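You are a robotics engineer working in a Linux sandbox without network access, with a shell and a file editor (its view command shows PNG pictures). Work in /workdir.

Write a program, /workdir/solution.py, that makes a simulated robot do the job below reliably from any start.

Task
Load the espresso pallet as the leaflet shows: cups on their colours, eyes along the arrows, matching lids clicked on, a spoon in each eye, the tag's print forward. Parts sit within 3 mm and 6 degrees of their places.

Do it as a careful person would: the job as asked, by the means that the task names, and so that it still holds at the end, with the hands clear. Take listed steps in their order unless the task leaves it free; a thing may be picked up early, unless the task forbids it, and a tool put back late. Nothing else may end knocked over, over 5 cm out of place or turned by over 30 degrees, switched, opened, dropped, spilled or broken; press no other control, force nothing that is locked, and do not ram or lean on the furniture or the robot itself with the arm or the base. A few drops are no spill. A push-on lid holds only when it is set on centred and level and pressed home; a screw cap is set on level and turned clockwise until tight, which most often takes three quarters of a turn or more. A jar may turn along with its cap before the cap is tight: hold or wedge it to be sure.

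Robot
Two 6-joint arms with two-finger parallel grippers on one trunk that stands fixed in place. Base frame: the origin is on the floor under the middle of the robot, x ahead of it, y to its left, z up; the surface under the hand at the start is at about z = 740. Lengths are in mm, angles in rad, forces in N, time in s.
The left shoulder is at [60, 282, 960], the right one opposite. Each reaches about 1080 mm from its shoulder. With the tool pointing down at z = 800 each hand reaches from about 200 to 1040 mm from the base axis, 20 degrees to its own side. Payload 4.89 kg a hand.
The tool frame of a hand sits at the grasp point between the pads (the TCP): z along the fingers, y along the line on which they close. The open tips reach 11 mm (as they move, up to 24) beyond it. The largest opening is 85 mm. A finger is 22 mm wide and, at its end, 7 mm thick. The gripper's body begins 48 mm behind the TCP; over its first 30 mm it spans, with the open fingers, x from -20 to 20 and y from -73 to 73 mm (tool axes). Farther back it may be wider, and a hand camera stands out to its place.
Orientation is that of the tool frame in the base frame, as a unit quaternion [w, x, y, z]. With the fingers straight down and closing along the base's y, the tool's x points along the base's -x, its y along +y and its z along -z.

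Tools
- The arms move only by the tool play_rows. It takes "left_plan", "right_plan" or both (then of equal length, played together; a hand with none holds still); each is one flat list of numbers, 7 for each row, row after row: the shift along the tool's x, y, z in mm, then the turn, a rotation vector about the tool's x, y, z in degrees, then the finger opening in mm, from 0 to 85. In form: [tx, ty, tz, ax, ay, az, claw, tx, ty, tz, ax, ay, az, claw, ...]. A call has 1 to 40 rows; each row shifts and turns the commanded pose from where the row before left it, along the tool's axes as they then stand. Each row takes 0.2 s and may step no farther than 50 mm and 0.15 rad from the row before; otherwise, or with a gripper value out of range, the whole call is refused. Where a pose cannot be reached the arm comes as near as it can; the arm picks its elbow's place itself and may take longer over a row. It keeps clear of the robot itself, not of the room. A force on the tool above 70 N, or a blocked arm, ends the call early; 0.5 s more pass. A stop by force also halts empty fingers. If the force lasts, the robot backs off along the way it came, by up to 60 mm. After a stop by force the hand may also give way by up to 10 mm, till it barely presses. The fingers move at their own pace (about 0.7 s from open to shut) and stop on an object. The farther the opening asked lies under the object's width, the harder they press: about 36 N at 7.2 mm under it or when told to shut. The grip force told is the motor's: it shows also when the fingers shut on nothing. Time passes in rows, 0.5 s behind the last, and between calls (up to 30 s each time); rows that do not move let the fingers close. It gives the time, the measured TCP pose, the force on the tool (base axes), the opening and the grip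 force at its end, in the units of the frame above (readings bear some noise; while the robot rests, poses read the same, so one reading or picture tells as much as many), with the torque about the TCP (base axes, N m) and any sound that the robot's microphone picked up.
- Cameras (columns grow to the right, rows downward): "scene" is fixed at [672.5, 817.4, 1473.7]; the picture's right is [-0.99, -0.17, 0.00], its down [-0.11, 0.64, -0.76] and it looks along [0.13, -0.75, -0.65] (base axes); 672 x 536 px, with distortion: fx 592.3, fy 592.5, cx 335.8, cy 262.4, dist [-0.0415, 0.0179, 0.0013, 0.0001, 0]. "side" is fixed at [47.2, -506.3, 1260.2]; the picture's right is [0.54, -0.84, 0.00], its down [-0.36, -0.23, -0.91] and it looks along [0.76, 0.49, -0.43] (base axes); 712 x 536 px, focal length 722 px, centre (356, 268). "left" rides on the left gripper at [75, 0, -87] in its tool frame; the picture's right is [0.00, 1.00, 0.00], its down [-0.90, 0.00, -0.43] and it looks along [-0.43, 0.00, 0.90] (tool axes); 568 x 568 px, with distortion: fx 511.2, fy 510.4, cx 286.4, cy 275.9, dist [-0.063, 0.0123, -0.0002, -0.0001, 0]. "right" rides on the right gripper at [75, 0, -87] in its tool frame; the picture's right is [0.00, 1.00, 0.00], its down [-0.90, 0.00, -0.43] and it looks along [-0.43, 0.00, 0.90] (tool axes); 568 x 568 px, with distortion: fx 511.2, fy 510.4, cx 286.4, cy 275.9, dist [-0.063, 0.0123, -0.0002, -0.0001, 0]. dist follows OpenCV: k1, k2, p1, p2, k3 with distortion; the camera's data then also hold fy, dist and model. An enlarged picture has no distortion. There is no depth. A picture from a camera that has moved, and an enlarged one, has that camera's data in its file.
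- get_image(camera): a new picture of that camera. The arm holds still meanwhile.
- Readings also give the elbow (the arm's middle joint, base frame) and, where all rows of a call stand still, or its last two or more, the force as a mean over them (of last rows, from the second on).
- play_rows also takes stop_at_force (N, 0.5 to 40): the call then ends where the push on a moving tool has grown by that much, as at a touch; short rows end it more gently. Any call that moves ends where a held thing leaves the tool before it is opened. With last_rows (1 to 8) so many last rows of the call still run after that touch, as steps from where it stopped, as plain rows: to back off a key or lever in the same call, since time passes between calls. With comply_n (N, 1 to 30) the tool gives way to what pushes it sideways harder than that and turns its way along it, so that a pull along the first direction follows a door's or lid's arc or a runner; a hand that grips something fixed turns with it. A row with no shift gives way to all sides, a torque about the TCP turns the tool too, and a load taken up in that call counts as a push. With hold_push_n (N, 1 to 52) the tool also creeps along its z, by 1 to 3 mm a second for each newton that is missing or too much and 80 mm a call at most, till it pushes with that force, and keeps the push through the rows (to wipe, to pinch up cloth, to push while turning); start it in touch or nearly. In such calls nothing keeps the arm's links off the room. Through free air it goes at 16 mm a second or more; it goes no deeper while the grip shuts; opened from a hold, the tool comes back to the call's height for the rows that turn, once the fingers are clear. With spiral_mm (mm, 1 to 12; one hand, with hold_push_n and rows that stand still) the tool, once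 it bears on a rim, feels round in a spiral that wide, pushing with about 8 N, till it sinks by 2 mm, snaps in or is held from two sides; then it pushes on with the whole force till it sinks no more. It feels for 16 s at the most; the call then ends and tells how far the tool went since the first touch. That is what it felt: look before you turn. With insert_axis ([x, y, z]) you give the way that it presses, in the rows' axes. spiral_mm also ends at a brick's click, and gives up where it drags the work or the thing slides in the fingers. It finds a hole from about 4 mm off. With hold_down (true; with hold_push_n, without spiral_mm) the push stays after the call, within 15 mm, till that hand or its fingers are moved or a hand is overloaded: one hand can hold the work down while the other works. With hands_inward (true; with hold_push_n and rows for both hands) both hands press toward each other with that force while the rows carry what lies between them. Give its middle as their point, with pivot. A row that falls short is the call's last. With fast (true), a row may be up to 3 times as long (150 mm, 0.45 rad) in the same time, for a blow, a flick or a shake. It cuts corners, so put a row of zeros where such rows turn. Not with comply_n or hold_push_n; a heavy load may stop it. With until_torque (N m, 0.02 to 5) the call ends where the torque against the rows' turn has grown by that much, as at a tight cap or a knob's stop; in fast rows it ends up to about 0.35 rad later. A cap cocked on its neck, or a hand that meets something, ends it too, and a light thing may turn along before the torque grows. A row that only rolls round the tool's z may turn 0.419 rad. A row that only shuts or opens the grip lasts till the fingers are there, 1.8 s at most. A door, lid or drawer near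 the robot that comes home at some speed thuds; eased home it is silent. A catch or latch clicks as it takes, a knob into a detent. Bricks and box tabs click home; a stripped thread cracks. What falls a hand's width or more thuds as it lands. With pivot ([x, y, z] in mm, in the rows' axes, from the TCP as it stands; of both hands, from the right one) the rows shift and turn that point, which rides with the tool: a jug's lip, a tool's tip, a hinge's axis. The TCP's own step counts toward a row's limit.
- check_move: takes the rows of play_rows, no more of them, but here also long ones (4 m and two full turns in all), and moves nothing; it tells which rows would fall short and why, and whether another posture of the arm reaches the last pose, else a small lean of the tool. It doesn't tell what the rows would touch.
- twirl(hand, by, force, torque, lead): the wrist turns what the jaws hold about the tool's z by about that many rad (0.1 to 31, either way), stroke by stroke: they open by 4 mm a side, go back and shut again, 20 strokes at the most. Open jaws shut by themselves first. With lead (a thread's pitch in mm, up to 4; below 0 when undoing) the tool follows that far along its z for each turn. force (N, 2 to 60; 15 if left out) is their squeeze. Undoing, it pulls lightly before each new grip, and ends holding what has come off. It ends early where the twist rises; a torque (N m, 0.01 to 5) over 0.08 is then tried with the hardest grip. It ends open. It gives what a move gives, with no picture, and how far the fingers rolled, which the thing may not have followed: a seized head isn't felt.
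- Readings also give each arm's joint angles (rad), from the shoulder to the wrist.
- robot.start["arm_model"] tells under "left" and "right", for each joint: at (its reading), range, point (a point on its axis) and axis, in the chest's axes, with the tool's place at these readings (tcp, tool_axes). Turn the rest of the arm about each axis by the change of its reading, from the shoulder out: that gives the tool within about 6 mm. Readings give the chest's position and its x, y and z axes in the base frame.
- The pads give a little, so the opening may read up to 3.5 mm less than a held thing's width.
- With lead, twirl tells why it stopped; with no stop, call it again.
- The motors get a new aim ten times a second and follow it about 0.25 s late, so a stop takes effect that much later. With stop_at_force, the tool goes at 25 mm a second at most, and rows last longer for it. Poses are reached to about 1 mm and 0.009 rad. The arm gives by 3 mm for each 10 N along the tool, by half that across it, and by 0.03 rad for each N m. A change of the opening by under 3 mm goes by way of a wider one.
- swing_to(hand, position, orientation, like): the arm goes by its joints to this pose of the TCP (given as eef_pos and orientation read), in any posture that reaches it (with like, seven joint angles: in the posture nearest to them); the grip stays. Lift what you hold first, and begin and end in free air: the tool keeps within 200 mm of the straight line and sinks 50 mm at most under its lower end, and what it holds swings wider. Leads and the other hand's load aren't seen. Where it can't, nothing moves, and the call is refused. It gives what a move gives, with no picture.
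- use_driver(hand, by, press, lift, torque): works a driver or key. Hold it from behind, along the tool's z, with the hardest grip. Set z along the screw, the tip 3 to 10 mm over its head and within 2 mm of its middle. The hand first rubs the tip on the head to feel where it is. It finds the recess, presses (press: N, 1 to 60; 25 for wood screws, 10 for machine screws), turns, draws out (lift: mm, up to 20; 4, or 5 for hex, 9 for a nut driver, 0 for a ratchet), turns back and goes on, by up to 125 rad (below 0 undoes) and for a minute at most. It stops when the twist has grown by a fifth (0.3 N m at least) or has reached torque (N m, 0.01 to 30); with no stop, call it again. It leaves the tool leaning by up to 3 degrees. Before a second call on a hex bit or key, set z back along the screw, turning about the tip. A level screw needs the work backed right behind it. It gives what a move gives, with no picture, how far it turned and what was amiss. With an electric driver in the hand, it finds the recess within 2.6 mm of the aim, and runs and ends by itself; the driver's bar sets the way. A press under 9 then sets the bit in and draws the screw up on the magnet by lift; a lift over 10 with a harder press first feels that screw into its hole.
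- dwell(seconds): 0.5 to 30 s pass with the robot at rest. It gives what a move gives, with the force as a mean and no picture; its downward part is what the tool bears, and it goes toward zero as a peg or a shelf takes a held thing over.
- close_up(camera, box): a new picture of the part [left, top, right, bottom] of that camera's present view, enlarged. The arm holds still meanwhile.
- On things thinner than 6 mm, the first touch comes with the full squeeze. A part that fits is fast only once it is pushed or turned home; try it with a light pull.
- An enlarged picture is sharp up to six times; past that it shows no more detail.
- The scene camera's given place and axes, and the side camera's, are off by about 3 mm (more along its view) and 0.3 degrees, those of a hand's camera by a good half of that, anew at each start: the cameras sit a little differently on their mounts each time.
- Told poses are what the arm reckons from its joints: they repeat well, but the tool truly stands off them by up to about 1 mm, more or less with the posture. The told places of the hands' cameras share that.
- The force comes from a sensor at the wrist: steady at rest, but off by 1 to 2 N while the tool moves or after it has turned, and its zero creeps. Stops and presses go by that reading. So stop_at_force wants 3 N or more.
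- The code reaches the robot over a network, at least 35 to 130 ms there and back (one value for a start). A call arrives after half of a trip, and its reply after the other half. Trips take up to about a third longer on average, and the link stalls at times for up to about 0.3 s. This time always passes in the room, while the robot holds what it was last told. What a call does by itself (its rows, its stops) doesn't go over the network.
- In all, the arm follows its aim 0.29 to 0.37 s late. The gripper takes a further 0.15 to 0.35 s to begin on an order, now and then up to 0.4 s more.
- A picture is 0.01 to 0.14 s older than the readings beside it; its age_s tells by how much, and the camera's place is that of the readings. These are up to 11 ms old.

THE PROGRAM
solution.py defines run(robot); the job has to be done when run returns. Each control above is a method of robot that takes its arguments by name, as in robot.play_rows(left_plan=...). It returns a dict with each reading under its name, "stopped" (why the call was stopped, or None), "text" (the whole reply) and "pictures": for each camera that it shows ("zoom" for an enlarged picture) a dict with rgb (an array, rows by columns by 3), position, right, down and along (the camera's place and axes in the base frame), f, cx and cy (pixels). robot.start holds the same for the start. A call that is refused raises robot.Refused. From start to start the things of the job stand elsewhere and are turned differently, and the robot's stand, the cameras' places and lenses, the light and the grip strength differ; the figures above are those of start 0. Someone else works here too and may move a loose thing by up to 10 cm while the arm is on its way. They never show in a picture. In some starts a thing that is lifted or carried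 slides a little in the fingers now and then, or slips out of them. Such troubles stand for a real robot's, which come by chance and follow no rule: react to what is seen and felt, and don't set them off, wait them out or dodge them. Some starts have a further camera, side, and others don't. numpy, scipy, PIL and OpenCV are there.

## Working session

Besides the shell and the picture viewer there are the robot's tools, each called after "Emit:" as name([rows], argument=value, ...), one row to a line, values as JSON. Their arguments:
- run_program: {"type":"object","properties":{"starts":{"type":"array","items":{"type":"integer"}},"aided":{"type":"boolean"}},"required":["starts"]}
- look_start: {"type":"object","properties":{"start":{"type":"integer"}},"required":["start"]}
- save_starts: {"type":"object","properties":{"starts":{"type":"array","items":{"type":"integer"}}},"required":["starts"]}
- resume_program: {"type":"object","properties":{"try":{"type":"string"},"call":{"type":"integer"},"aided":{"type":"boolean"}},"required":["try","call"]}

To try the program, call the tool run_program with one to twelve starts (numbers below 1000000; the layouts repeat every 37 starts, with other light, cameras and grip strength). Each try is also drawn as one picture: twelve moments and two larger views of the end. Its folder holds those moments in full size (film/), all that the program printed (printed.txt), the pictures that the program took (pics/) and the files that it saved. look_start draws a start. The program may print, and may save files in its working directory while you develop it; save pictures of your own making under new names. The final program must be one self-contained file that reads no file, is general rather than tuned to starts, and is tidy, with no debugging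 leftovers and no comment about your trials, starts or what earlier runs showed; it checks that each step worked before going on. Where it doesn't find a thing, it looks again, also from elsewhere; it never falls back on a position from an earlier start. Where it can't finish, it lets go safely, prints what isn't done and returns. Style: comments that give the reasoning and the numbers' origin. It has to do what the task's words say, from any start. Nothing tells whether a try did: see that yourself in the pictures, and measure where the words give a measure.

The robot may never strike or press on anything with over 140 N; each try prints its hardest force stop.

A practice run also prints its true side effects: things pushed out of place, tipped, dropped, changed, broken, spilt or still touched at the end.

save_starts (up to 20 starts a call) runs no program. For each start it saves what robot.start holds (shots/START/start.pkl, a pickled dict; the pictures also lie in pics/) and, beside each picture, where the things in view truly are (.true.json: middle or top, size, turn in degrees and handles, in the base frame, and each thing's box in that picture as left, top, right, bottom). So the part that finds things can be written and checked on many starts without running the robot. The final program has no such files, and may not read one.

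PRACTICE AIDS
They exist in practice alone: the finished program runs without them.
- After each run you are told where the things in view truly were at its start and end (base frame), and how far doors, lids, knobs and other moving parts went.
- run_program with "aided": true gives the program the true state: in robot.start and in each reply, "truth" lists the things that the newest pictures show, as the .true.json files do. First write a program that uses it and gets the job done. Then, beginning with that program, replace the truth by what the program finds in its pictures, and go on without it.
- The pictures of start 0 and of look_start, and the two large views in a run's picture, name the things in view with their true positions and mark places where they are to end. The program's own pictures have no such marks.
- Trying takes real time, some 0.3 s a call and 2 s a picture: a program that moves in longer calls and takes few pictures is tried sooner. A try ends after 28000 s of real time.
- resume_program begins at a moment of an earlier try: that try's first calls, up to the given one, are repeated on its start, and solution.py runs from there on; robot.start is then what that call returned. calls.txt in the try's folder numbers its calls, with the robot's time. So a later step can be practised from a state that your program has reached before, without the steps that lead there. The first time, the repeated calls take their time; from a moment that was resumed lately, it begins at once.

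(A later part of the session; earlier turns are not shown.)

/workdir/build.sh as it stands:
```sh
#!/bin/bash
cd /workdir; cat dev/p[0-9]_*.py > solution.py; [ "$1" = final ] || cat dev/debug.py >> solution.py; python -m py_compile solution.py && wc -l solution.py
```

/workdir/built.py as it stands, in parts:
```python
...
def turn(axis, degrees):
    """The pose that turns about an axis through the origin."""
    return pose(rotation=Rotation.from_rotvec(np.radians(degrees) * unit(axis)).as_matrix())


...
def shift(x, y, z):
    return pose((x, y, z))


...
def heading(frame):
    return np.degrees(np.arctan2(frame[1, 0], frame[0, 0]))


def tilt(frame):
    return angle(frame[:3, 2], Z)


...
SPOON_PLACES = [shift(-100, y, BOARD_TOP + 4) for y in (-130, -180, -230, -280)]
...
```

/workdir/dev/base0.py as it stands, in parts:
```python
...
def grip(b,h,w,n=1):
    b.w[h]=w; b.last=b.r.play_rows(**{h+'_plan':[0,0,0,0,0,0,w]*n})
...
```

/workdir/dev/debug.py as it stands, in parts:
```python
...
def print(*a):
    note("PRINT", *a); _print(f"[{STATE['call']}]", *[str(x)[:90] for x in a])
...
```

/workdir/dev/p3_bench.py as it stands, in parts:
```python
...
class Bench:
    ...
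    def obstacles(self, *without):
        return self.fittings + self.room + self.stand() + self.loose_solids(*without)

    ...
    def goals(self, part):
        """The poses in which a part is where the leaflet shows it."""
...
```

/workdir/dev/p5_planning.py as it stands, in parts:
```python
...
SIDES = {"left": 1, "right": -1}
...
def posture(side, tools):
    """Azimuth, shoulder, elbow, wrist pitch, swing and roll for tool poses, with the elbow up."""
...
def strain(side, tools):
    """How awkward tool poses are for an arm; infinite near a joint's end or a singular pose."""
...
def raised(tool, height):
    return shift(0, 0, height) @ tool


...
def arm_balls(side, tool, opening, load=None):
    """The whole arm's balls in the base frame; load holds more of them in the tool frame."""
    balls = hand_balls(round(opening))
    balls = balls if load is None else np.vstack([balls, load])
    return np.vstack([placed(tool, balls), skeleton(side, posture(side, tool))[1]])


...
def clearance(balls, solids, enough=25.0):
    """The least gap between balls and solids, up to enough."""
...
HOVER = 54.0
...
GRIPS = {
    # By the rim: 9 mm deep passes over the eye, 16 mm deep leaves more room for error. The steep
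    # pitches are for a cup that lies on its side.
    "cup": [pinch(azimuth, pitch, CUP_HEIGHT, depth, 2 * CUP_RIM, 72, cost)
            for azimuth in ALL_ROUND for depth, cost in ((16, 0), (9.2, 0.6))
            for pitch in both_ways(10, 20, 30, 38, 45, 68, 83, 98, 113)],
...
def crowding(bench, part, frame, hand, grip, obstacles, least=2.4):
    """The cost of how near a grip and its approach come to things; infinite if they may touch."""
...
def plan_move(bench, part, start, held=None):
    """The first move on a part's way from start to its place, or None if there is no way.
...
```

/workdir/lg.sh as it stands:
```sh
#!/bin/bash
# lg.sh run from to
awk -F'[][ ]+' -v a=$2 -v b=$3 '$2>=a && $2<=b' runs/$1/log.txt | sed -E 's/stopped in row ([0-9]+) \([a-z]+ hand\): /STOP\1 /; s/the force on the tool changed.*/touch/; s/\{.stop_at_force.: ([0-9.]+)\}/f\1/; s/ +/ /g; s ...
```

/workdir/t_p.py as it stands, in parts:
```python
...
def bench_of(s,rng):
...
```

Emit:
resume_program(try="015_start45", call=271, aided=true)

```text
start 45: the program ran to its end; ended at 982 s after 183 calls; force stops 0; side effects: none; picture: runs/019_start45/film.png
truly, at the start (base frame, mm): espresso cup middle [868.0, 206.0, 779.0], turned 29.0 degrees; tasting spoon middle [715.0, -115.0, 787.0], turned -90.0 degrees; espresso cup middle [633.0, 288.0, 771.0], turned -135.0 degrees; tasting spoon middle [715.0, -165.0, 787.0], turned -90.0 degrees; espresso cup middle [739.0, 398.0, 759.0], turned 13.0 degrees; tasting spoon middle [715.0, -215.0, 787.0], turned -90.0 degrees; espresso cup middle [1007.0, 334.0, 771.0], turned 29.0 degrees; tasting spoon middle [715.0, -265.0, 787.0], turned -90.0 degrees; batch tag middle [700.0, 235.0, 766.0], turned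 -90.0 degrees; espresso lid middle [654.0, -111.0, 754.0], turned -83.0 degrees; espresso lid middle [850.0, -398.0, 747.0], turned -7.0 degrees; espresso lid middle [924.0, -162.0, 755.0], turned -14.0 degrees; espresso lid middle [742.0, -387.0, 747.0], turned 77.0 degrees; espresso pallet middle [815.0, 15.0, 765.0], turned -90.0 degrees; cup set board middle [800.0, 15.0, 768.0], turned -90.0 degrees
truly, at the end (base frame, mm): espresso cup middle [872.0, 68.0, 799.0], turned 89.0 degrees; tasting spoon middle [873.0, 97.0, 809.0], turned 89.0 degrees; espresso cup middle [871.0, -39.0, 799.0], turned -87.0 degrees; tasting spoon middle [780.0, 98.0, 809.0], turned 88.0 degrees; espresso cup middle [781.0, 68.0, 799.0], turned 90.0 degrees; tasting spoon middle [873.0, -68.0, 809.0], turned -89.0 degrees; espresso cup middle [781.0, -39.0, 799.0], turned -89.0 degrees; tasting spoon middle [783.0, -95.0, 750.0], turned 180.0 degrees; batch tag middle [735.0, -27.0, 776.0], turned -92.0 degrees; espresso lid middle [872.0, 59.0, 829.0], turned 21.0 degrees; espresso lid middle [871.0, -30.0, 829.0], turned 41.0 degrees; espresso lid middle [781.0, 60.0, 829.0], turned 0.0 degrees; espresso lid middle [781.0, -31.0, 829.0], turned 108.0 degrees; espresso pallet middle [815.0, 15.0, 765.0], turned -90.0 degrees; cup set board middle [800.0, 15.0, 768.0], turned -90.0 degrees; cup pallet leaflet middle [1090.0, -23.0, 873.0], turned -89.0 degrees
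[108] orange spoon: the fingers missed it
[171] yellow spoon: the fingers have no room where it lies
[172] yellow spoon: the fingers have no room where it lies
[172] yellow spoon: the fingers have no room where it lies
[172] yellow spoon: the fingers have no room where it lies
[172] yellow spoon: the fingers have no room where it lies
[172] yellow spoon: the fingers have no room where it lies
[172] yellow spoon: the fingers have no room where it lies
[172] yellow spoon: the fingers have no room where it lies
[172] yellow spoon: the fingers have no room where it lies
[172] yellow spoon: the fingers have no room where it lies
[172] yellow spoon: the fingers have no room where it lies
[172] yellow spoon: the fingers have no room where it lies
[172] yellow spoon: the fingers have no room where it lies
[172] yellow spoon: the fingers have no room where it lies
[172] FAILED the yellow spoon isn't in its place
[182] tag: it lies otherwise than it seemed
[183] tag: the fingers have no room where it lies
[183] tag: the fingers have no room where it lies
[183] tag: the fingers have no room where it lies
[183] tag: the fingers have no room where it lies
[183] tag: the fingers have no room where it lies
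[183] tag: the fingers have no room where it lies
[183] tag: the fingers have no room where it lies
[183] tag: the fingers have no room where it lies
[183] tag: the fingers have no room where it lies
[183] tag: the fingers have no room where it lies
[183] tag: the fingers have no room where it lies
[183] tag: the fingers have no room where it lies
[183] tag: the fingers have no room where it lies
[183] FAILED the tag isn't in its place
calls 183 t 982.2 cpu 140
```

```bash
cd /workdir && ./lg.sh 019_start45 0 400 | grep -v "^\[[0-9 .]*\] [lr] [0-9]* c" | cut -c1-170 | head -120
```

```text
[0 0.0] mounts [array([0., 0., 0.]), array([0., 0., 0.])]
[0 0.0] LOAD blue spoon
[2 553.6] spot_fallen blue spoon 0.64 [685.1 98.3 746. ] h-133.2 T76.9 | err [-1.9 1.1 -1. ] yaw 134.8 trueT 83 cpu 14.3
[4 571.2] refind_fallen blue spoon 0.46 [681.9 97.5 749.5] h-89.7 T82.2 | err [-2.1 1.2 -0.8] yaw 178.3 trueT 83 cpu 0.7
[4 571.2] track blue spoon True [681.9 97.5 749.5] h-89.7 T82.2 share 0.63 | err [-2.1 1.2 -0.8] yaw 178.3 trueT 83 misfit 
[4 571.2] plan_floor_grip ('left', array([0., 0., 29.]), array([1., 0., 0.]), 6, 0, 180, 0) cpu 0.1
[6 578.3] refind_fallen blue spoon 0.31 [682.5 99.3 749.2] h-112.3 T85.1 | err [-0.5 3.2 -2.8] yaw 155.7 trueT 83 cpu 0.7
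[6 578.3] track blue spoon True [682.5 99.3 749.2] h-112.3 T85.1 share 0.41 | err [-0.5 3.2 -2.8] yaw 155.7 trueT 83 misfit 
[8 583.2] lowered: off [0. 0. 2.4] lag before [1. 0.7 -1. ]
[12 587.4] hold blue spoon moved [-0.2 0.2 -0.1] [-0.4 -0.2 0.8] share 0.59 | err [-0.6 2.1 -2. ] yaw 173.8 trueT 83
[12 587.4] plan_meeting [693.3 29.6 903.4] h-119.0 T137.4 cpu 0.0
[16 599.4] see_offered share 0.60 moved [1.4 -0.1 1.1] h-178.9 T0.3 | err [-1.6 -3. 1.6] yaw 0.1 trueT 40 cpu 0.1
[23 609.5] HANDED blue spoon w 4.8
[26 618.1] hold blue spoon moved [-0.1 0.1 -0. ] [0. 0.5 -0. ] share 0.83 | err [-1.9 -0.4 3.8] yaw -0.3 trueT 3
[28 619.3] hold blue spoon moved [-0.8 -0. -0.1] [-0.2 -0.2 0. ] share 0.57 | err [-1.8 -0.3 3.7] yaw 0.2 trueT 2
[32 624.7] lowered: off [-0. -0.2 0.3] lag before [-0.1 -0.2 -0.3]
[33 627.4] lowered: off [-0.2 0.2 3.6] lag before [-0.1 -0.4 -0.1]
[37 632.4] track blue spoon True [715.8 -115.5 752.2] h-179.5 T0.3 share 0.79 | err [0.9 -0.4 0.2] yaw 0.5 trueT 0 misfit 
[37 632.4] INSPECT blue spoon [263.8 0.3] NOT OK
[37 632.4] PLAN blue spoon left final [870.6 97.2 791. ] h-179.6 T0.0 lean 5/5 cost 0.0
[40 642.0] track blue spoon True [715.4 -115.5 752.2] h179.9 T1.1 share 0.75 | err [0.6 0.1 0.1] yaw -0.1 trueT 0 misfit 
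[42 646.0] lowered: off [-0.3 -0.2 -0.6] lag before [0.6 0.7 -0.1]
[46 653.5] hold blue spoon moved [0.7 0. 0.1] [0.1 0. -0. ] share 0.93 | err [-1.3 0. -0.9] yaw -0.6 trueT 0
[46 653.5] goal blue spoon shift [0.4 -0.4 -0.3] turn 0.0 | err [-0.8 -0.4 -0.3] yaw -0.6 trueT 0
[48 654.8] hold blue spoon moved [0.2 0.1 0. ] [0. -0. -0.] share 0.91 | err [-1.2 0.6 -0.2] yaw -0.6 trueT 0
[48 654.8] goal blue spoon shift [0.9 0.1 0. ] turn 0.2 | err [-0.2 0.1 0. ] yaw -0.4 trueT 0
[52 660.4] lowered: off [-0.9 0.1 -0.6] lag before [0.5 0.6 0.6]
[53 662.3] lowered: off [0.4 -0.4 0.2] lag before [-0.3 0.7 -0. ]
[57 666.8] track blue spoon True [870.5 96.6 773.9] h-177.4 T1.1 share 0.84 | err [-2.7 0.2 -0.1] yaw 3.6 trueT 0 misfit [0.3 1.1]
[57 666.8] INSPECT blue spoon [2.2 1.1] ok
[57 666.8] LOAD red spoon
[59 670.4] spot_fallen red spoon 0.61 [685.3 -49.9 755. ] h-131.7 T93.8 | err [-1.9 0.1 3.7] yaw -41.7 trueT 100 cpu 16.9
[61 689.8] refind_fallen red spoon 0.59 [686.1 -49.9 753.1] h-131.8 T100.7 | err [-0.6 -0.1 -2.4] yaw -41.8 trueT 100 cpu 0.7
[61 689.8] track red spoon True [686.1 -49.9 753.1] h-131.8 T100.7 share 0.59 | err [-0.6 -0.1 -2.4] yaw -41.8 trueT 100 misfit 
[61 689.8] plan_floor_grip ('left', array([0., 0., 29.]), array([1., 0., 0.]), 6, 0, 180, 0) cpu 0.1
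[63 693.4] refind_fallen red spoon 0.54 [685. -49. 752.7] h-132.3 T96.8 | err [-2. 1.1 -0.5] yaw -42.3 trueT 100 cpu 0.8
[63 693.4] track red spoon True [685. -49. 752.7] h-132.3 T96.8 share 0.40 | err [-2. 1.1 -0.5] yaw -42.3 trueT 100 misfit 
[65 698.5] lowered: off [-0.3 -0. 2.5] lag before [0.5 0.9 -1. ]
[69 702.7] hold red spoon moved [-1. 0.1 0.1] [-0.3 -0. 0.6] share 0.85 | err [-0.4 0.4 -0.7] yaw -35.3 trueT 100
[69 702.7] plan_meeting [694.8 -17.5 905. ] h-119.1 T131.4 cpu 0.0
[73 715.1] see_offered share 0.84 moved [1.1 2.8 0.2] h176.5 T3.2 | err [0.6 -1.2 1.5] yaw 3.9 trueT 52 cpu 0.1
[78 723.4] HANDED red spoon w 4.8
[81 731.7] hold red spoon moved [-0. 0.1 -0. ] [0.1 0.5 -0. ] share 0.87 | err [-0.4 -0.2 1. ] yaw -0.1 trueT 1
[81 731.7] goal red spoon shift [0.2 -1.2 -0.3] turn -0.3 | err [0.1 -0.1 -0.3] yaw -0.6 trueT 0
[83 733.1] hold red spoon moved [-0.2 0.1 -0.1] [-0. 0.4 -0. ] share 0.89 | err [0.3 -0.1 1.3] yaw -0.6 trueT 0
[83 733.1] goal red spoon shift [0. -1. -0.2] turn -0.1 | err [0. 0. -0.2] yaw -0.3 trueT 0
[87 738.4] lowered: off [0.8 -0.1 -0.1] lag before [-3. 1.5 -2.3]
[88 740.3] lowered: off [-0.3 0.3 0.4] lag before [-2.2 1.5 -2.4]
[92 744.8] track red spoon True [781.4 97.3 773.8] h177.9 T0.8 share 0.92 | err [1.2 -0.3 -0.2] yaw -0.1 trueT 0 misfit [0.6 0.8]
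[92 744.8] INSPECT red spoon [0.5 0.8] ok
[92 744.8] LOAD orange spoon
[94 748.6] spot_fallen orange spoon 0.65 [727.7 -131.8 761.6] h96.4 T96.5 | err [-1.9 -1.9 7.7] yaw 179.4 trueT 88 cpu 16.2
[96 767.2] refind_fallen orange spoon 0.14 [729.4 -128.5 756.2] h95.7 T96.4 | err [-0. 0.4 2.3] yaw 178.7 trueT 88 cpu 0.7
[96 767.2] track orange spoon False None share 0.58 misfit 
[98 769.9] track orange spoon False None share 0.10 misfit 
[100 775.0] spot_fallen orange spoon 0.66 [724.9 -129.5 749.1] h-149.6 T78.2 | err [-5. -8.2 6.3] yaw -66.6 trueT 88 cpu 17.7
[102 795.3] refind_fallen orange spoon 0.45 [726. -129.8 751.9] h95.9 T91.4 | err [-3.2 -1.2 1. ] yaw 178.9 trueT 88 cpu 0.7
[102 795.3] track orange spoon True [726. -129.8 751.9] h95.9 T91.4 share 0.34 | err [-3.2 -1.2 1. ] yaw 178.9 trueT 88 misfit 
[102 795.3] plan_floor_grip ('right', array([0., 0., 29.]), array([1., 0., 0.]), 6, 0, 12, 0) cpu 0.1
[104 798.9] refind_fallen orange spoon 0.56 [732.9 -129.5 752.5] h98.3 T98.4 | err [3.1 0.4 -2.6] yaw -178.7 trueT 88 cpu 0.7
[104 798.9] track orange spoon True [732.9 -129.5 752.5] h98.3 T98.4 share 0.39 | err [3.1 0.4 -2.6] yaw -178.7 trueT 88 misfit 
[106 803.6] lowered: off [-0.4 0.1 4.3] lag before [-1.5 1.9 -1.7]
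[108 806.2] PRINT orange spoon: the fingers missed it
[112 812.0] spot_fallen orange spoon 0.60 [726.7 -129.6 755.3] h97.6 T89.6 | err [-3.6 -2. 5.5] yaw -175.4 trueT 90 cpu 16.4
[114 832.4] refind_fallen orange spoon 0.49 [730. -123.6 743. ] h86.1 T83.4 | err [-0.2 -0.7 -2.9] yaw 173.1 trueT 90 cpu 0.7
[114 832.4] track orange spoon True [730. -123.6 743. ] h86.1 T83.4 share 0.44 | err [-0.2 -0.7 -2.9] yaw 173.1 trueT 90 misfit 
[114 832.4] plan_floor_grip ('right', array([0., 0., 21.]), array([1., 0., 0.]), 6, 0.5, 12, 0) cpu 0.2
[116 838.1] refind_fallen orange spoon 0.49 [729.9 -128.9 746. ] h-81.0 T86.9 | err [-0.5 -1. -2.2] yaw 6.0 trueT 90 cpu 0.7
[116 838.1] track orange spoon True [729.9 -128.9 746. ] h-81.0 T86.9 share 0.43 | err [-0.5 -1. -2.2] yaw 6.0 trueT 90 misfit 
[118 843.1] lowered: off [-0.9 0.2 2.4] lag before [-1.2 1.5 -0.5]
[122 847.3] hold orange spoon moved [-1.4 0. -0.7] [-0. 1.5 -0. ] share 0.68 | err [0.9 0.2 -1.1] yaw 16.1 trueT 88
[122 847.3] plan_meeting [670.7 -59.2 898.7] h-120.0 T136.6 cpu 0.0
[126 856.6] see_offered share 0.84 moved [0. 0.1 -0.8] h0.5 T0.9 | err [0.3 -0.1 0.3] yaw 1.1 trueT 45 cpu 0.1
[133 867.0] HANDED orange spoon w 4.8
[136 874.4] hold orange spoon moved [-0.2 0.1 -0.1] [0.2 0.4 0. ] share 0.93 | err [0.2 0.4 0.3] yaw -0.2 trueT 0
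[138 875.6] hold orange spoon moved [-0.5 0.1 -0.1] [0.1 -0.3 -0. ] share 0.95 | err [0.7 0.1 0.2] yaw -0.3 trueT 0
[142 880.8] lowered: off [0.2 -0.6 0.4] lag before [0.2 0.6 -2.4]
[143 883.5] lowered: off [0.2 0.6 0.4] lag before [0.3 0.1 -2. ]
[147 888.9] track orange spoon True [714.4 -114.3 752.5] h-1.3 T1.0 share 0.85 | err [0.2 -0.9 0.5] yaw -1.3 trueT 0 misfit 
[147 888.9] INSPECT orange spoon [164.3 1. ] NOT OK
[147 888.9] PLAN orange spoon right final [870.4 -68.5 791. ] h0.5 T0.0 lean 5/5 cost 0.0
[150 898.5] track orange spoon True [713.1 -115. 752.4] h-1.7 T1.2 share 0.92 | err [-1.2 -1.6 0.4] yaw -1.7 trueT 0 misfit 
[152 902.5] lowered: off [-0.4 0.4 -0.3] lag before [-1. 1.8 -0.1]
[156 908.1] hold orange spoon moved [-0.2 0.1 -0. ] [-0.1 -0.1 -0. ] share 0.83 | err [-2.2 -0.8 -0.3] yaw 0.0 trueT 1
[156 908.1] goal orange spoon shift [1. -0.1 -0.4] turn 0.5 | err [-0. -1.4 -0.4] yaw -0.1 trueT 0
[158 909.4] hold orange spoon moved [0.2 0.1 0. ] [-0. 0.4 0. ] share 0.85 | err [-2.2 -0.6 -0.1] yaw -0.0 trueT 1
[158 909.4] goal orange spoon shift [0.6 -0.2 -0.3] turn 0.3 | err [-0.3 -1.5 -0.3] yaw -0.3 trueT 0
[162 914.8] lowered: off [-0.5 0.1 0.3] lag before [-1. 3.7 -1. ]
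[163 916.7] lowered: off [0.5 -0.1 0.2] lag before [-1.6 3.8 -0.8]
[167 921.7] track orange spoon True [870.7 -68.8 773.7] h-2.1 T0.8 share 0.78 | err [-2.3 -1.2 -0.3] yaw -3.1 trueT 0 misfit [0.9 0.8]
[167 921.7] INSPECT orange spoon [2.3 0.8] ok
[167 921.7] LOAD yellow spoon
[169 924.6] spot_fallen yellow spoon 0.65 [743.9 -96.8 768.4] h89.7 T98.1 | err [-4.4 -1.8 13.4] yaw 179.7 trueT 88 cpu 16.7
[171 943.8] refind_fallen yellow spoon 0.45 [748.8 -95.9 750.8] h123.5 T92.9 | err [0.7 -0.8 -0.9] yaw -146.5 trueT 88 cpu 0.7
[171 943.8] track yellow spoon True [748.8 -95.9 750.8] h123.5 T92.9 share 0.82 | err [0.7 -0.8 -0.9] yaw -146.5 trueT 88 misfit 
[171 943.8] plan_floor_grip None cpu 0.1
[171 943.8] PRINT yellow spoon: the fingers have no room where it lies
[172 945.9] plan_floor_grip None cpu 0.1
[172 945.9] PRINT yellow spoon: the fingers have no room where it lies
[172 945.9] plan_floor_grip None cpu 0.1
[172 945.9] PRINT yellow spoon: the fingers have no room where it lies
[172 945.9] plan_floor_grip None cpu 0.1
[172 945.9] PRINT yellow spoon: the fingers have no room where it lies
[172 945.9] plan_floor_grip None cpu 0.1
[172 945.9] PRINT yellow spoon: the fingers have no room where it lies
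[172 945.9] plan_floor_grip None cpu 0.1
[172 945.9] PRINT yellow spoon: the fingers have no room where it lies
[172 945.9] plan_floor_grip None cpu 0.1
[172 945.9] PRINT yellow spoon: the fingers have no room where it lies
[172 945.9] plan_floor_grip None cpu 0.1
[172 945.9] PRINT yellow spoon: the fingers have no room where it lies
[172 945.9] plan_floor_grip None cpu 0.1
[172 945.9] PRINT yellow spoon: the fingers have no room where it lies
[172 945.9] plan_floor_grip None cpu 0.1
[172 945.9] PRINT yellow spoon: the fingers have no room where it lies
[172 945.9] plan_floor_grip None cpu 0.1
[172 945.9] PRINT yellow spoon: the fingers have no room where it lies
[172 945.9] plan_floor_grip None cpu 0.1
[172 945.9] PRINT yellow spoon: the fingers have no room where it lies
[172 945.9] plan_floor_grip None cpu 0.1
```

View /workdir/runs/019_start45/film.png

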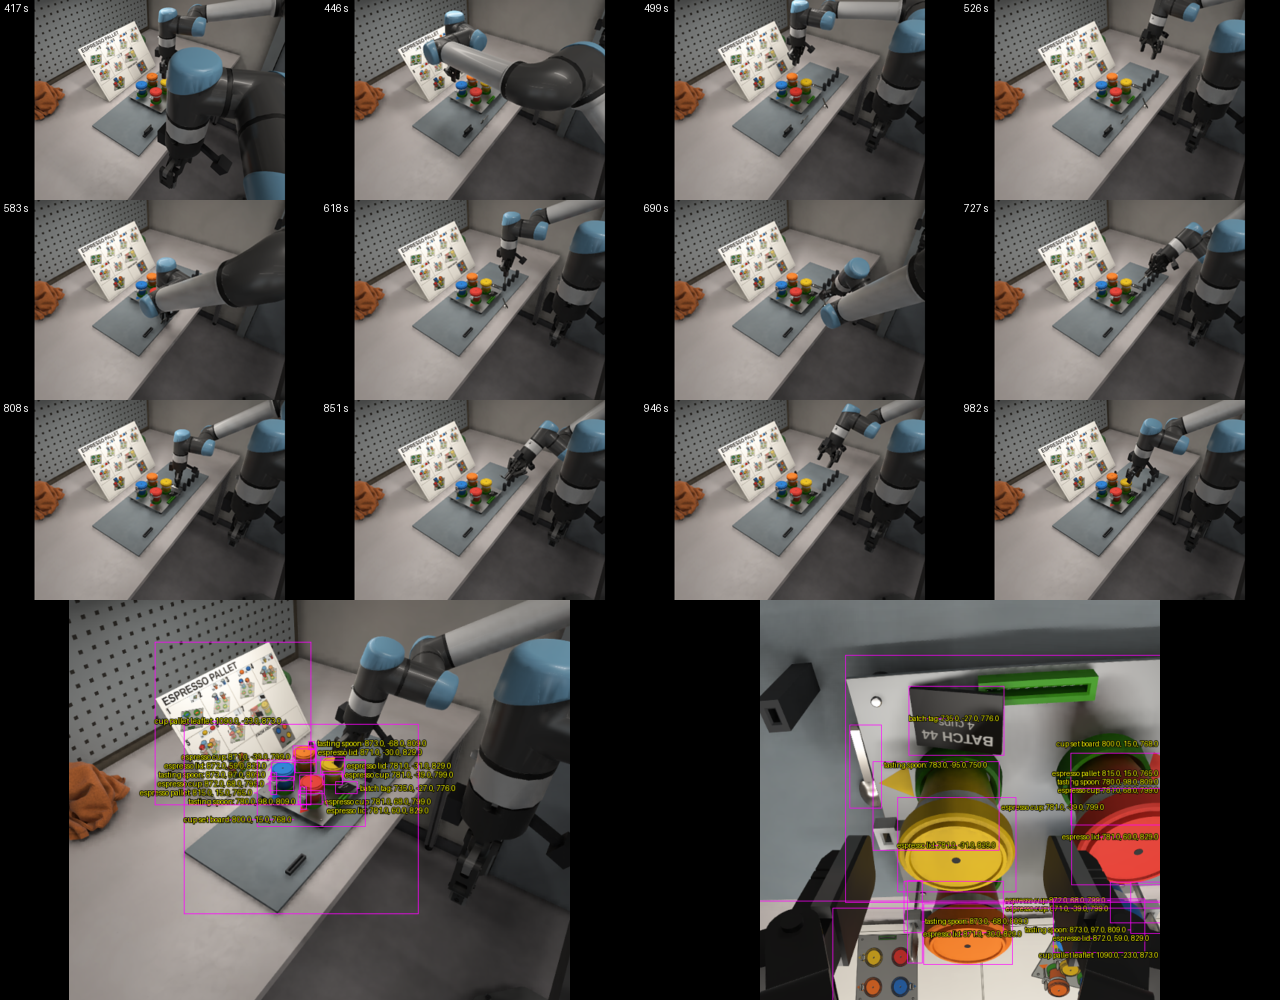

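```bash
cd /workdir && cat t_sub.py t_p.py; grep -h "left the\|slipp" runs/01*/log.txt | cut -c1-260 | head -14; grep -h "goal .* lid shift \[0. 0. 0.\]" runs/010*/log.txt | wc -l; grep -h "no longer" runs/0*/log.txt | head
```

```text
def sub(path, pairs):
    s=open(path).read()
    for a,b in pairs:
        if isinstance(a,tuple):
            i=s.index(a[0]); j=s.index(a[1],i) if a[1] else len(s); s=s[:i]+b+s[j:]
        else:
            assert a in s,a; s=s.replace(a,b)
    open(path,'w').write(s)
from t_lib import *
import time
def truth(s):
    th={}
    for c in ['scene','right','left','side']:
        try: j=json.load(open(f'shots/{s}/pics/000_{c}.true.json'))
        except: continue
        for t in j['things']: th[(t['name'],tuple(t['centre']))]=t
    return list(th.values())
def bench_of(s,rng):
    th=truth(s); tag=[t for t in th if t['name']=='batch tag'][0]
    b=Bench(shift(tag['centre'][0]+115,tag['centre'][1]-220,768))
    b.leaflet=b.pallet@shift(205,0,-28)
    cs=list(RINGS); rng.shuffle(cs)
    for c,t in zip(cs,[t for t in th if t['name']=='espresso cup']):
        if t['tilt']<20: f=pose(t['centre'])@turn(Z,t['yaw'])@shift(-9,0,-31)
        elif t['tilt']<70: f=pose(t['centre'])@turn(Z,t['yaw'])@turn(Y,57)@shift(-9,0,-31)
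        else: f=pose(t['centre'])@turn(Z,rng.uniform(0,360))@turn(Y,83)@turn(Z,rng.choice([-68,68]))@shift(-9,0,-31)
        b.cups[c].frame=b.set_down('cup',f)
    rng.shuffle(cs)
    for c,t in zip(cs,[t for t in th if t['name']=='espresso lid']):
        f=pose(t['centre']); r=np.array(t['centre'])-b.pallet[:3,3]
        if t['tilt']:
            o=np.array([np.sign(r[0]+15)*(abs(r[0]+15)>140),np.sign(r[1])*(abs(r[1])>335),0.])
            if not o.any(): o=np.array([np.sign(r[0]),0,0.])
            f=f@turn(np.cross(Z,o),t['tilt'])
        b.lids[c].frame=b.set_down('lid',f@shift(0,0,-7))
    return b
if __name__=='__main__':
  rng=np.random.default_rng(int(sys.argv[1]))
  for s in range(37):
    b=bench_of(s,rng); t0=time.time(); out=[]
    order=[b.cups['blue'],b.cups['orange'],b.lids['blue'],b.lids['orange'],b.cups['red'],b.cups['yellow'],b.lids['red'],b.lids['yellow']]+b.spoons+[b.tag]
    for p in order:
        p.eye_seen=True; goals=b.goals(p); o=''
        rel=[raised(g,17) for g in goals] if p.kind=='spoon' else goals
        for k in range(5):
            m=plan_move(b,p,p.frame)
            if m is None: o+='FAIL'; break
            hand,grip,end,final=m
            o+=f"{hand[0]}{int(round(180-tilt(end@grip.tool)))}"
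            load=as_balls(apply(inv(grip.tool),skin(p.kind)))
            w=route(SIDES[hand],raised(p.frame@grip.tool,HOVER),raised(end@grip.tool,HOVER),grip.width,load,b.obstacles(p)+b.floors,812)
            if w is None: o+='NOROUTE'
            p.frame=end
            if final: break
        p.frame=goals[0]; out.append(o)
    print(s,b.pallet[:2,3],' '.join(out),round(time.time()-t0,1))
[ 23  53.1]    play l 3 claw 0.0  -> [861.3 202.2 870.3] Tq [-2.  2. -1.] w 0.0 F [ 0.3  0.1 -0.1] stopped in row 3 (left hand): the held thing left the tool; the commanded pose is now the measured one 
[ 23  53.1] PRINT blue cup: stopped in row 3 (left hand): the held thing left the tool; the commanded pose is now the measured one
[192 358.7] PRINT red spoon: it slipped out as it was lifted
[220 406.2]    play r 12 claw 0.0  -> [838.9 -62.9 931.6] Tq [-5.  6. -3.] w 0.0 F [ 0.5  0.5 -0.5] stopped in row 10 (right hand): the held thing left the tool; the commanded pose is now the measured one HEARD thud
[220 406.2] PRINT orange spoon: stopped in row 10 (right hand): the held thing left the tool; the commanded pose is now the measured one
[ 11 500.6]    play l 3 claw 0.0  -> [631.8  89.1 776. ] Tq [ 3. -2. -1.] w 0.0 F [ 0.  -0.3 -0.5] stopped in row 3 (left hand): the held thing left the tool; the commanded pose is now the measured one 
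[ 11 500.6] PRINT FAILED stopped in row 3 (left hand): the held thing left the tool; the commanded pose is now the measured one
[  8 511.6]    play l 3 claw 0.0  -> [631.4  89.  779.1] Tq [-1.  1.  0.] w 0.0 F [0.1 0.1 0.3] stopped in row 3 (left hand): the held thing left the tool; the commanded pose is now the measured one 
[  8 511.6] PRINT stopped in row 3 (left hand): the held thing left the tool; the commanded pose is now the measured one
[  6 505.8]    play l 2 claw 0.0  -> [632.5  90.3 775. ] Tq [-3.  8.  1.] w 0.0 F [ 1.   0.2 -0.8] stopped in row 2 (left hand): the held thing left the tool; the commanded pose is now the measured one 
[  6 505.8] PRINT 0 0 stopped in row 2 (left hand): the held thing left the tool; the commanded pose is now the measured one
[ 13 515.1]    play l 3 claw 0.0  -> [631.5  89.3 784.5] Tq [-11.   1.   1.] w 0.0 F [0.1 0.7 0.5] stopped in row 3 (left hand): the held thing left the tool; the commanded pose is now the measured one 
[ 13 515.1] PRINT 0 2.5 stopped in row 3 (left hand): the held thing left the tool; the commanded pose is now the measured one
[ 74 600.7]    play l 3 claw 0.0  -> [637.4  82.4 773.7] Tq [13. -2.  0.] w 0.0 F [-0.1 -0.9  0.8] stopped in row 3 (left hand): the held thing left the tool; the commanded pose is now the measured one 
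0
    raise Setback("it is no longer where it was")
<run_path>.Setback: it is no longer where it was
```

```bash
cd /workdir && export OMP_NUM_THREADS=1 OPENBLAS_NUM_THREADS=1 && cat t_lib.py | head -30; ./build.sh; time python t_p.py 1
```

```text
import glob,pickle,json,os,sys
src=''.join(open(f).read() for f in sorted(glob.glob('/workdir/dev/p[0-9]_*.py')))
open('/workdir/built.py','w').write(src)
from built import *
np.set_printoptions(precision=1,suppress=True,linewidth=160)
def loadd(run,name,mount=None):
    d=pickle.load(open(f'/workdir/runs/{run}/{name}.pkl','rb')); return View(list(d['pictures'].values())[0],d.get('w',85),mount),d
def draw(view,outline,frame,own=(),others=(),im=None,z=1):
    if im is None: im=cv2.resize((view.image**.8*255).astype(np.uint8),None,fx=z,fy=z,interpolation=cv2.INTER_CUBIC)
    e=visible_edges(view,outline,frame,own,others)
    if len(e[0]):
        n,o,s=match_edges(view,frame,e,2.5)
        for p,oo,ss in zip(view.project(apply(frame,e[0])),o,s):
            cv2.circle(im,tuple(((p+.5)*z*16-8).astype(int)),int(16*1.3),(0,255,0) if ss>.5 and abs(oo)<1.8 else (255,0,255),-1,cv2.LINE_AA,4)
    return im
def sheet(ims,cols,size,out='/workdir/v/a.png'):
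    ims=[cv2.resize(i,(size,size),interpolation=cv2.INTER_AREA) for i in ims]
    while len(ims)%cols: ims.append(ims[0]*0)
    cv2.imwrite(out,np.vstack([np.hstack(ims[i:i+cols]) for i in range(0,len(ims),cols)])[...,::-1])
RUNS=[os.path.basename(r) for r in sorted(glob.glob('/workdir/runs/007_*'))]
2208 solution.py
0 [815.  15.] l10 l38r10 r16 r16 l20 l0 l8 r8 l5 l5 r5 r0 l0 4.1
1 [865.  15.] l20 l30 l16 r16 l0 l20 r8 r0 r0l15 r15 r15 r0 l0 3.6
2 [815.  65.] l0 l10 r24 r16 l20 l0 r8 l8 l0 l0 r10 r0 l0 3.1
3 [815. 115.] l0 l10 l16 l8 l30 l0 l8 r8 l0 l0 l10 r0 l0 3.5
4 [815.  15.] l10 l10l20 r16 r8 l0 l0 r16 r8 l5 l5 r5 r0 l0 4.0
5 [915. 115.] l30 l30 l16 r40 l0 l10 l16 r24 r0l15 l5 l30 r15 l0 3.2
6 [865.  15.] l20 r20 l16 r16 l0 l10 r8 r0 r0l15 r15 r15 r0 l0 3.4
7 [815. -35.] l10 l20 l8 r8 l0 r0 r0 r8 r15 r0 r5 r0 l0 3.0
8 [815.  15.] l10 l20 r16 r8 l0 l45 r8 r0 l5 l5 r5 r0 l0 3.6
9 [815.  65.] l0 l10 r24 r16 l38l0 l17l38l0 l0 r8 l0 l0 r10 r0 l0 10.3
10 [865. -35.] l20 l30 r24 r16 l0 r0 r8 r0 r25 r10 r10 r0 l0 3.0
11 [815.  15.] l10 l10 l8 r8 l20 l38l0 r0 r8 l5 l5 r5 r0 l0 3.9
12 [815. -35.] l10 l20 l8 r8 l17l38l0 l0 r8 r8 r15 r0 r5 r0 l0 7.7
13 [815.  15.] l10 l10 r16 r8 l0 l30 r0 r8 l5 l5 r5 r0 l0 3.4
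14 [815. 115.] l0 l10 r32 l8 l27l38l0 l0 l8 r0 l0 l0 l10 r0 l0 6.5
15 [815. -35.] l10l10 r10 r16 r8 l0 r0 r8 r0 r15 r0 r5 r0 l0 3.7
16 [815. 115.] l10 l10 r32 l16 l30 l0 l0 r0 l0 l0 l10 r0 l0 3.4
17 [815.  65.] l0 l10 l0 r16 l0 l30l0 r32 r8 l0 l0 r10 r0 l0 3.4
18 [815. 115.] l0 l10 l8 r16 l0 l0 r16 r0 l0 l0 l10 r0 l0 3.2
19 [815.  15.] l38l10 l20 l8 r8 l0 l0 r0 r0 l5 l5 r5 r0 l0 4.3
20 [915. -85.] l10r30 l30r30 r24 r16 l20 l38r20 r16 r8 FAIL r15 r20 r0 l10 4.4
21 [815. -85.] l30 l23r38r0 r8 r0 l0 r30 r0 r0 r10 r0 r0 r0 l0 7.5
22 [815.  15.] l10 l10 r16 r8 l0 l0 r0 r8 l5 l5 r5 r0 l0 2.9
23 [865.  65.] l27l38l10 l20 l16 r24 l0 l0 r16 l0 l5 l5 r20 r5 l0 7.4
24 [865.  65.] l10 l38 l8 r24 l20 l0 r16 r8 l5 l5 r20 r5 l0 3.5
25 [815.  65.] l0 l10 r24 r24 l0 l0 r8 r0 l0 l0 r10 r0 l0 2.8
26 [865. -35.] l20 r20 l16 r16 l0 l10 r8 r0 r25 r10 r10 r0 l0 2.9
27 [815. 115.] l0 l10 l8 r16 l0 l0 l8 r8 l0 l0 l10 r0 l0 3.1
28 [815.  15.] l10 l10 l8 r8 l0 l0 r0 r0 l5 l5 r5 r0 l0 3.3
29 [865. -35.] l30l20 r20 r24 r16 l0 l10 r8 r0 r25 r10 r10 r0 l0 3.8
30 [815.  15.] l45l10 r10 r16 r8 l0 l0 r0 r0 l5 l5 r5 r0 l0 3.5
31 [815. -85.] l20 l10r10 r8 r16 l0 l10 r0 r0 r10 r0 r0 r0 l0 3.6
32 [815.  15.] l10 l20 r16 r8 l0 l0 r0 r0 l5 l5 r5 r0 l0 3.2
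33 [815. 115.] l0 l10 l16 r16 l0 l0 l0 r8 l0 l0 l10 r0 l0 3.0
34 [815.  15.] l10 l38 r16 r8 l0 l0 r0 r16 l5 l5 r5 r0 l0 3.0
35 [865. -85.] l30 l45 r16 r8 r0 l20 r24 r0 r20 r5 r10 r0 l0 3.4
36 [815.  15.] r38 l20 r16 r16 l0 l0 r0 r0 l5 l5 r5 r0 l0 3.6
real	2m29.902s
user	2m25.304s
sys	0m3.545s
```

```bash
cd /workdir && export OMP_NUM_THREADS=1 OPENBLAS_NUM_THREADS=1 && cat > t_p20.py <<'E'
from t_p import *
b=bench_of(20,np.random.default_rng(0))
for p in [*b.cups.values(),*b.lids.values()]: p.eye_seen=True; p.frame=b.goals(p)[0]
p=b.spoons[0]; end=raised(b.goals(p)[0],17); obs=b.obstacles(p)
for hand,side in SIDES.items():
    for g in GRIPS['spoon']:
        t=end@g.tool; t0=p.frame@g.tool
        if t[0,2]>0.2:
            balls=arm_balls(side,t,g.opening)
            print(hand,round(180-tilt(t)),np.round(posture(side,t),2),np.round(posture(side,raised(t,HOVER))[2],2),'strain %.1f %.1f'%(strain(side,t),strain(side,raised(t,HOVER))),'crowd %.1f'%crowding(b,p,end,hand,g,obs),'gap %.1f'%clearance(balls,obs),'| start',np.round(posture(side,t0),2),'%.1f %.1f'%(strain(side,t0),crowding(b,p,p.frame,hand,g,obs)))
E
sed -i 's/precision=1/precision=2/' t_lib.py; python t_p20.py
```

```text
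left 15 [-0.32  1.43  0.   -0.25  1.65  2.83] 0.0 strain inf inf crowd 1.2 gap 3.6 | start [-0.53  1.44  0.    0.23  1.44 -0.51] inf 0.8
left 20 [-0.33  1.45  0.   -0.33  1.68  2.83] 0.0 strain inf inf crowd 1.2 gap 3.6 | start [-0.52  1.44  0.    0.31  1.4  -0.49] inf 0.8
left 25 [-0.33  1.37  0.2  -0.41  1.71  2.84] 0.0 strain inf inf crowd 1.2 gap 3.6 | start [-0.51  1.44  0.    0.39  1.36 -0.47] inf 0.8
left 30 [-0.34  1.28  0.43 -0.5   1.74  2.84] 0.35 strain 1.5 2.0 crowd 1.2 gap 3.6 | start [-0.5   1.45  0.    0.47  1.33 -0.44] inf 0.8
left 35 [-0.35  1.24  0.57 -0.58  1.77  2.85] 0.52 strain 1.4 1.5 crowd 1.2 gap 3.6 | start [-0.49  1.45  0.    0.55  1.3  -0.42] inf 0.8
left 40 [-0.36  1.22  0.66 -0.67  1.8   2.86] 0.63 strain 1.6 1.6 crowd 1.2 gap 3.6 | start [-0.49  1.46  0.    0.64  1.27 -0.38] inf 0.8
left 15 [-0.32  1.43  0.   -0.25  1.65 -0.31] 0.0 strain inf inf crowd 1.2 gap 3.6 | start [-0.53  1.44  0.    0.23  1.44  2.63] inf 0.8
left 20 [-0.33  1.45  0.   -0.33  1.68 -0.31] 0.0 strain inf inf crowd 1.2 gap 3.6 | start [-0.52  1.44  0.    0.31  1.4   2.65] inf 0.8
left 25 [-0.33  1.37  0.2  -0.41  1.71 -0.3 ] 0.0 strain inf inf crowd 1.2 gap 3.6 | start [-0.51  1.44  0.    0.39  1.36  2.67] inf 0.8
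left 30 [-0.34  1.28  0.43 -0.5   1.74 -0.3 ] 0.35 strain 1.3 1.7 crowd 1.2 gap 3.6 | start [-0.5   1.45  0.    0.47  1.33  2.7 ] inf 0.8
left 35 [-0.35  1.24  0.57 -0.58  1.77 -0.29] 0.52 strain 1.1 1.2 crowd 1.2 gap 3.6 | start [-0.49  1.45  0.    0.55  1.3   2.73] inf 0.8
left 40 [-0.36  1.22  0.66 -0.67  1.8  -0.28] 0.63 strain 1.3 1.4 crowd 1.2 gap 3.6 | start [-0.49  1.46  0.    0.64  1.27  2.76] inf 0.8
right 15 [ 0.32  1.43  0.   -0.25  1.65 -2.84] 0.0 strain inf inf crowd 1.2 gap 3.6 | start [0.09 1.   0.83 0.26 1.55 0.08] 0.2 0.8
right 20 [ 0.32  1.45  0.   -0.33  1.68 -2.84] 0.0 strain inf inf crowd 1.2 gap 3.6 | start [0.08 1.08 0.68 0.35 1.54 0.08] 0.3 0.8
right 25 [ 0.33  1.35  0.24 -0.42  1.71 -2.84] 0.0 strain inf inf crowd 1.2 gap 3.6 | start [0.08 1.18 0.48 0.44 1.54 0.07] 0.8 0.8
right 30 [ 0.34  1.27  0.45 -0.5   1.74 -2.85] 0.38 strain 1.4 1.8 crowd 1.2 gap 3.6 | start [0.08 1.36 0.11 0.52 1.53 0.07] inf 0.8
right 35 [ 0.34  1.23  0.58 -0.58  1.77 -2.86] 0.53 strain 1.3 1.4 crowd 1.2 gap 3.6 | start [0.08 1.42 0.   0.61 1.53 0.06] inf 0.8
right 40 [ 0.35  1.21  0.67 -0.67  1.79 -2.87] 0.64 strain 1.6 1.6 crowd 1.2 gap 3.6 | start [0.08 1.44 0.   0.7  1.52 0.06] inf 0.8
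right 15 [ 0.32  1.43  0.   -0.25  1.65  0.31] 0.0 strain inf inf crowd 1.2 gap 3.6 | start [ 0.09  1.    0.83  0.26  1.55 -3.06] inf 0.8
right 20 [ 0.32  1.45  0.   -0.33  1.68  0.31] 0.0 strain inf inf crowd 1.2 gap 3.6 | start [ 0.08  1.08  0.68  0.35  1.54 -3.06] inf 0.8
right 25 [ 0.33  1.35  0.24 -0.42  1.71  0.3 ] 0.0 strain inf inf crowd 1.2 gap 3.6 | start [ 0.08  1.18  0.48  0.44  1.54 -3.07] inf 0.8
right 30 [ 0.34  1.27  0.45 -0.5   1.74  0.3 ] 0.38 strain 1.2 1.6 crowd 1.2 gap 3.6 | start [ 0.08  1.36  0.11  0.52  1.53 -3.07] inf 0.8
right 35 [ 0.34  1.23  0.58 -0.58  1.77  0.29] 0.53 strain 1.1 1.2 crowd 1.2 gap 3.6 | start [ 0.08  1.42  0.    0.61  1.53 -3.08] inf 0.8
right 40 [ 0.35  1.21  0.67 -0.67  1.79  0.27] 0.64 strain 1.3 1.3 crowd 1.2 gap 3.6 | start [ 0.08  1.44  0.    0.7   1.52 -3.08] inf 0.8
```

```bash
cd /workdir && export OMP_NUM_THREADS=1 OPENBLAS_NUM_THREADS=1 && cat > t_p20.py <<'E'
from t_p import *
b=bench_of(20,np.random.default_rng(0))
for p in [*b.cups.values(),*b.lids.values()]: p.eye_seen=True; p.frame=b.goals(p)[0]
p=b.spoons[0]
for dx in (-1.5,0,1.5):
  p.frame=shift(dx,0,0)@b.pallet@SPOON_PLACES[0]
  for k in range(4):
    for tw in (0,11,-11):
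        m=plan_move(b,p,p.frame@turn(Z,tw))
        if m: break
    if not m: print('FAIL'); break
    print(tw,m.hand,round(180-tilt(m.end@m.grip.tool)),m.end[:3,3],heading(m.end),m.final)
    p.frame=m.end
    if m.final: break
E
python t_p20.py
```

```text
-11 right 5 [ 815. -215.  752.] 180.0 False
0 right 35 [971.   -1.8 791. ] 179.99999999999997 True
-11 right 0 [ 815. -215.  752.] 180.0 False
0 right 35 [971.   -1.8 791. ] 179.99999999999997 True
-11 right 5 [ 815. -215.  752.] 180.0 False
0 right 35 [971.   -1.8 791. ] 179.99999999999997 True
```

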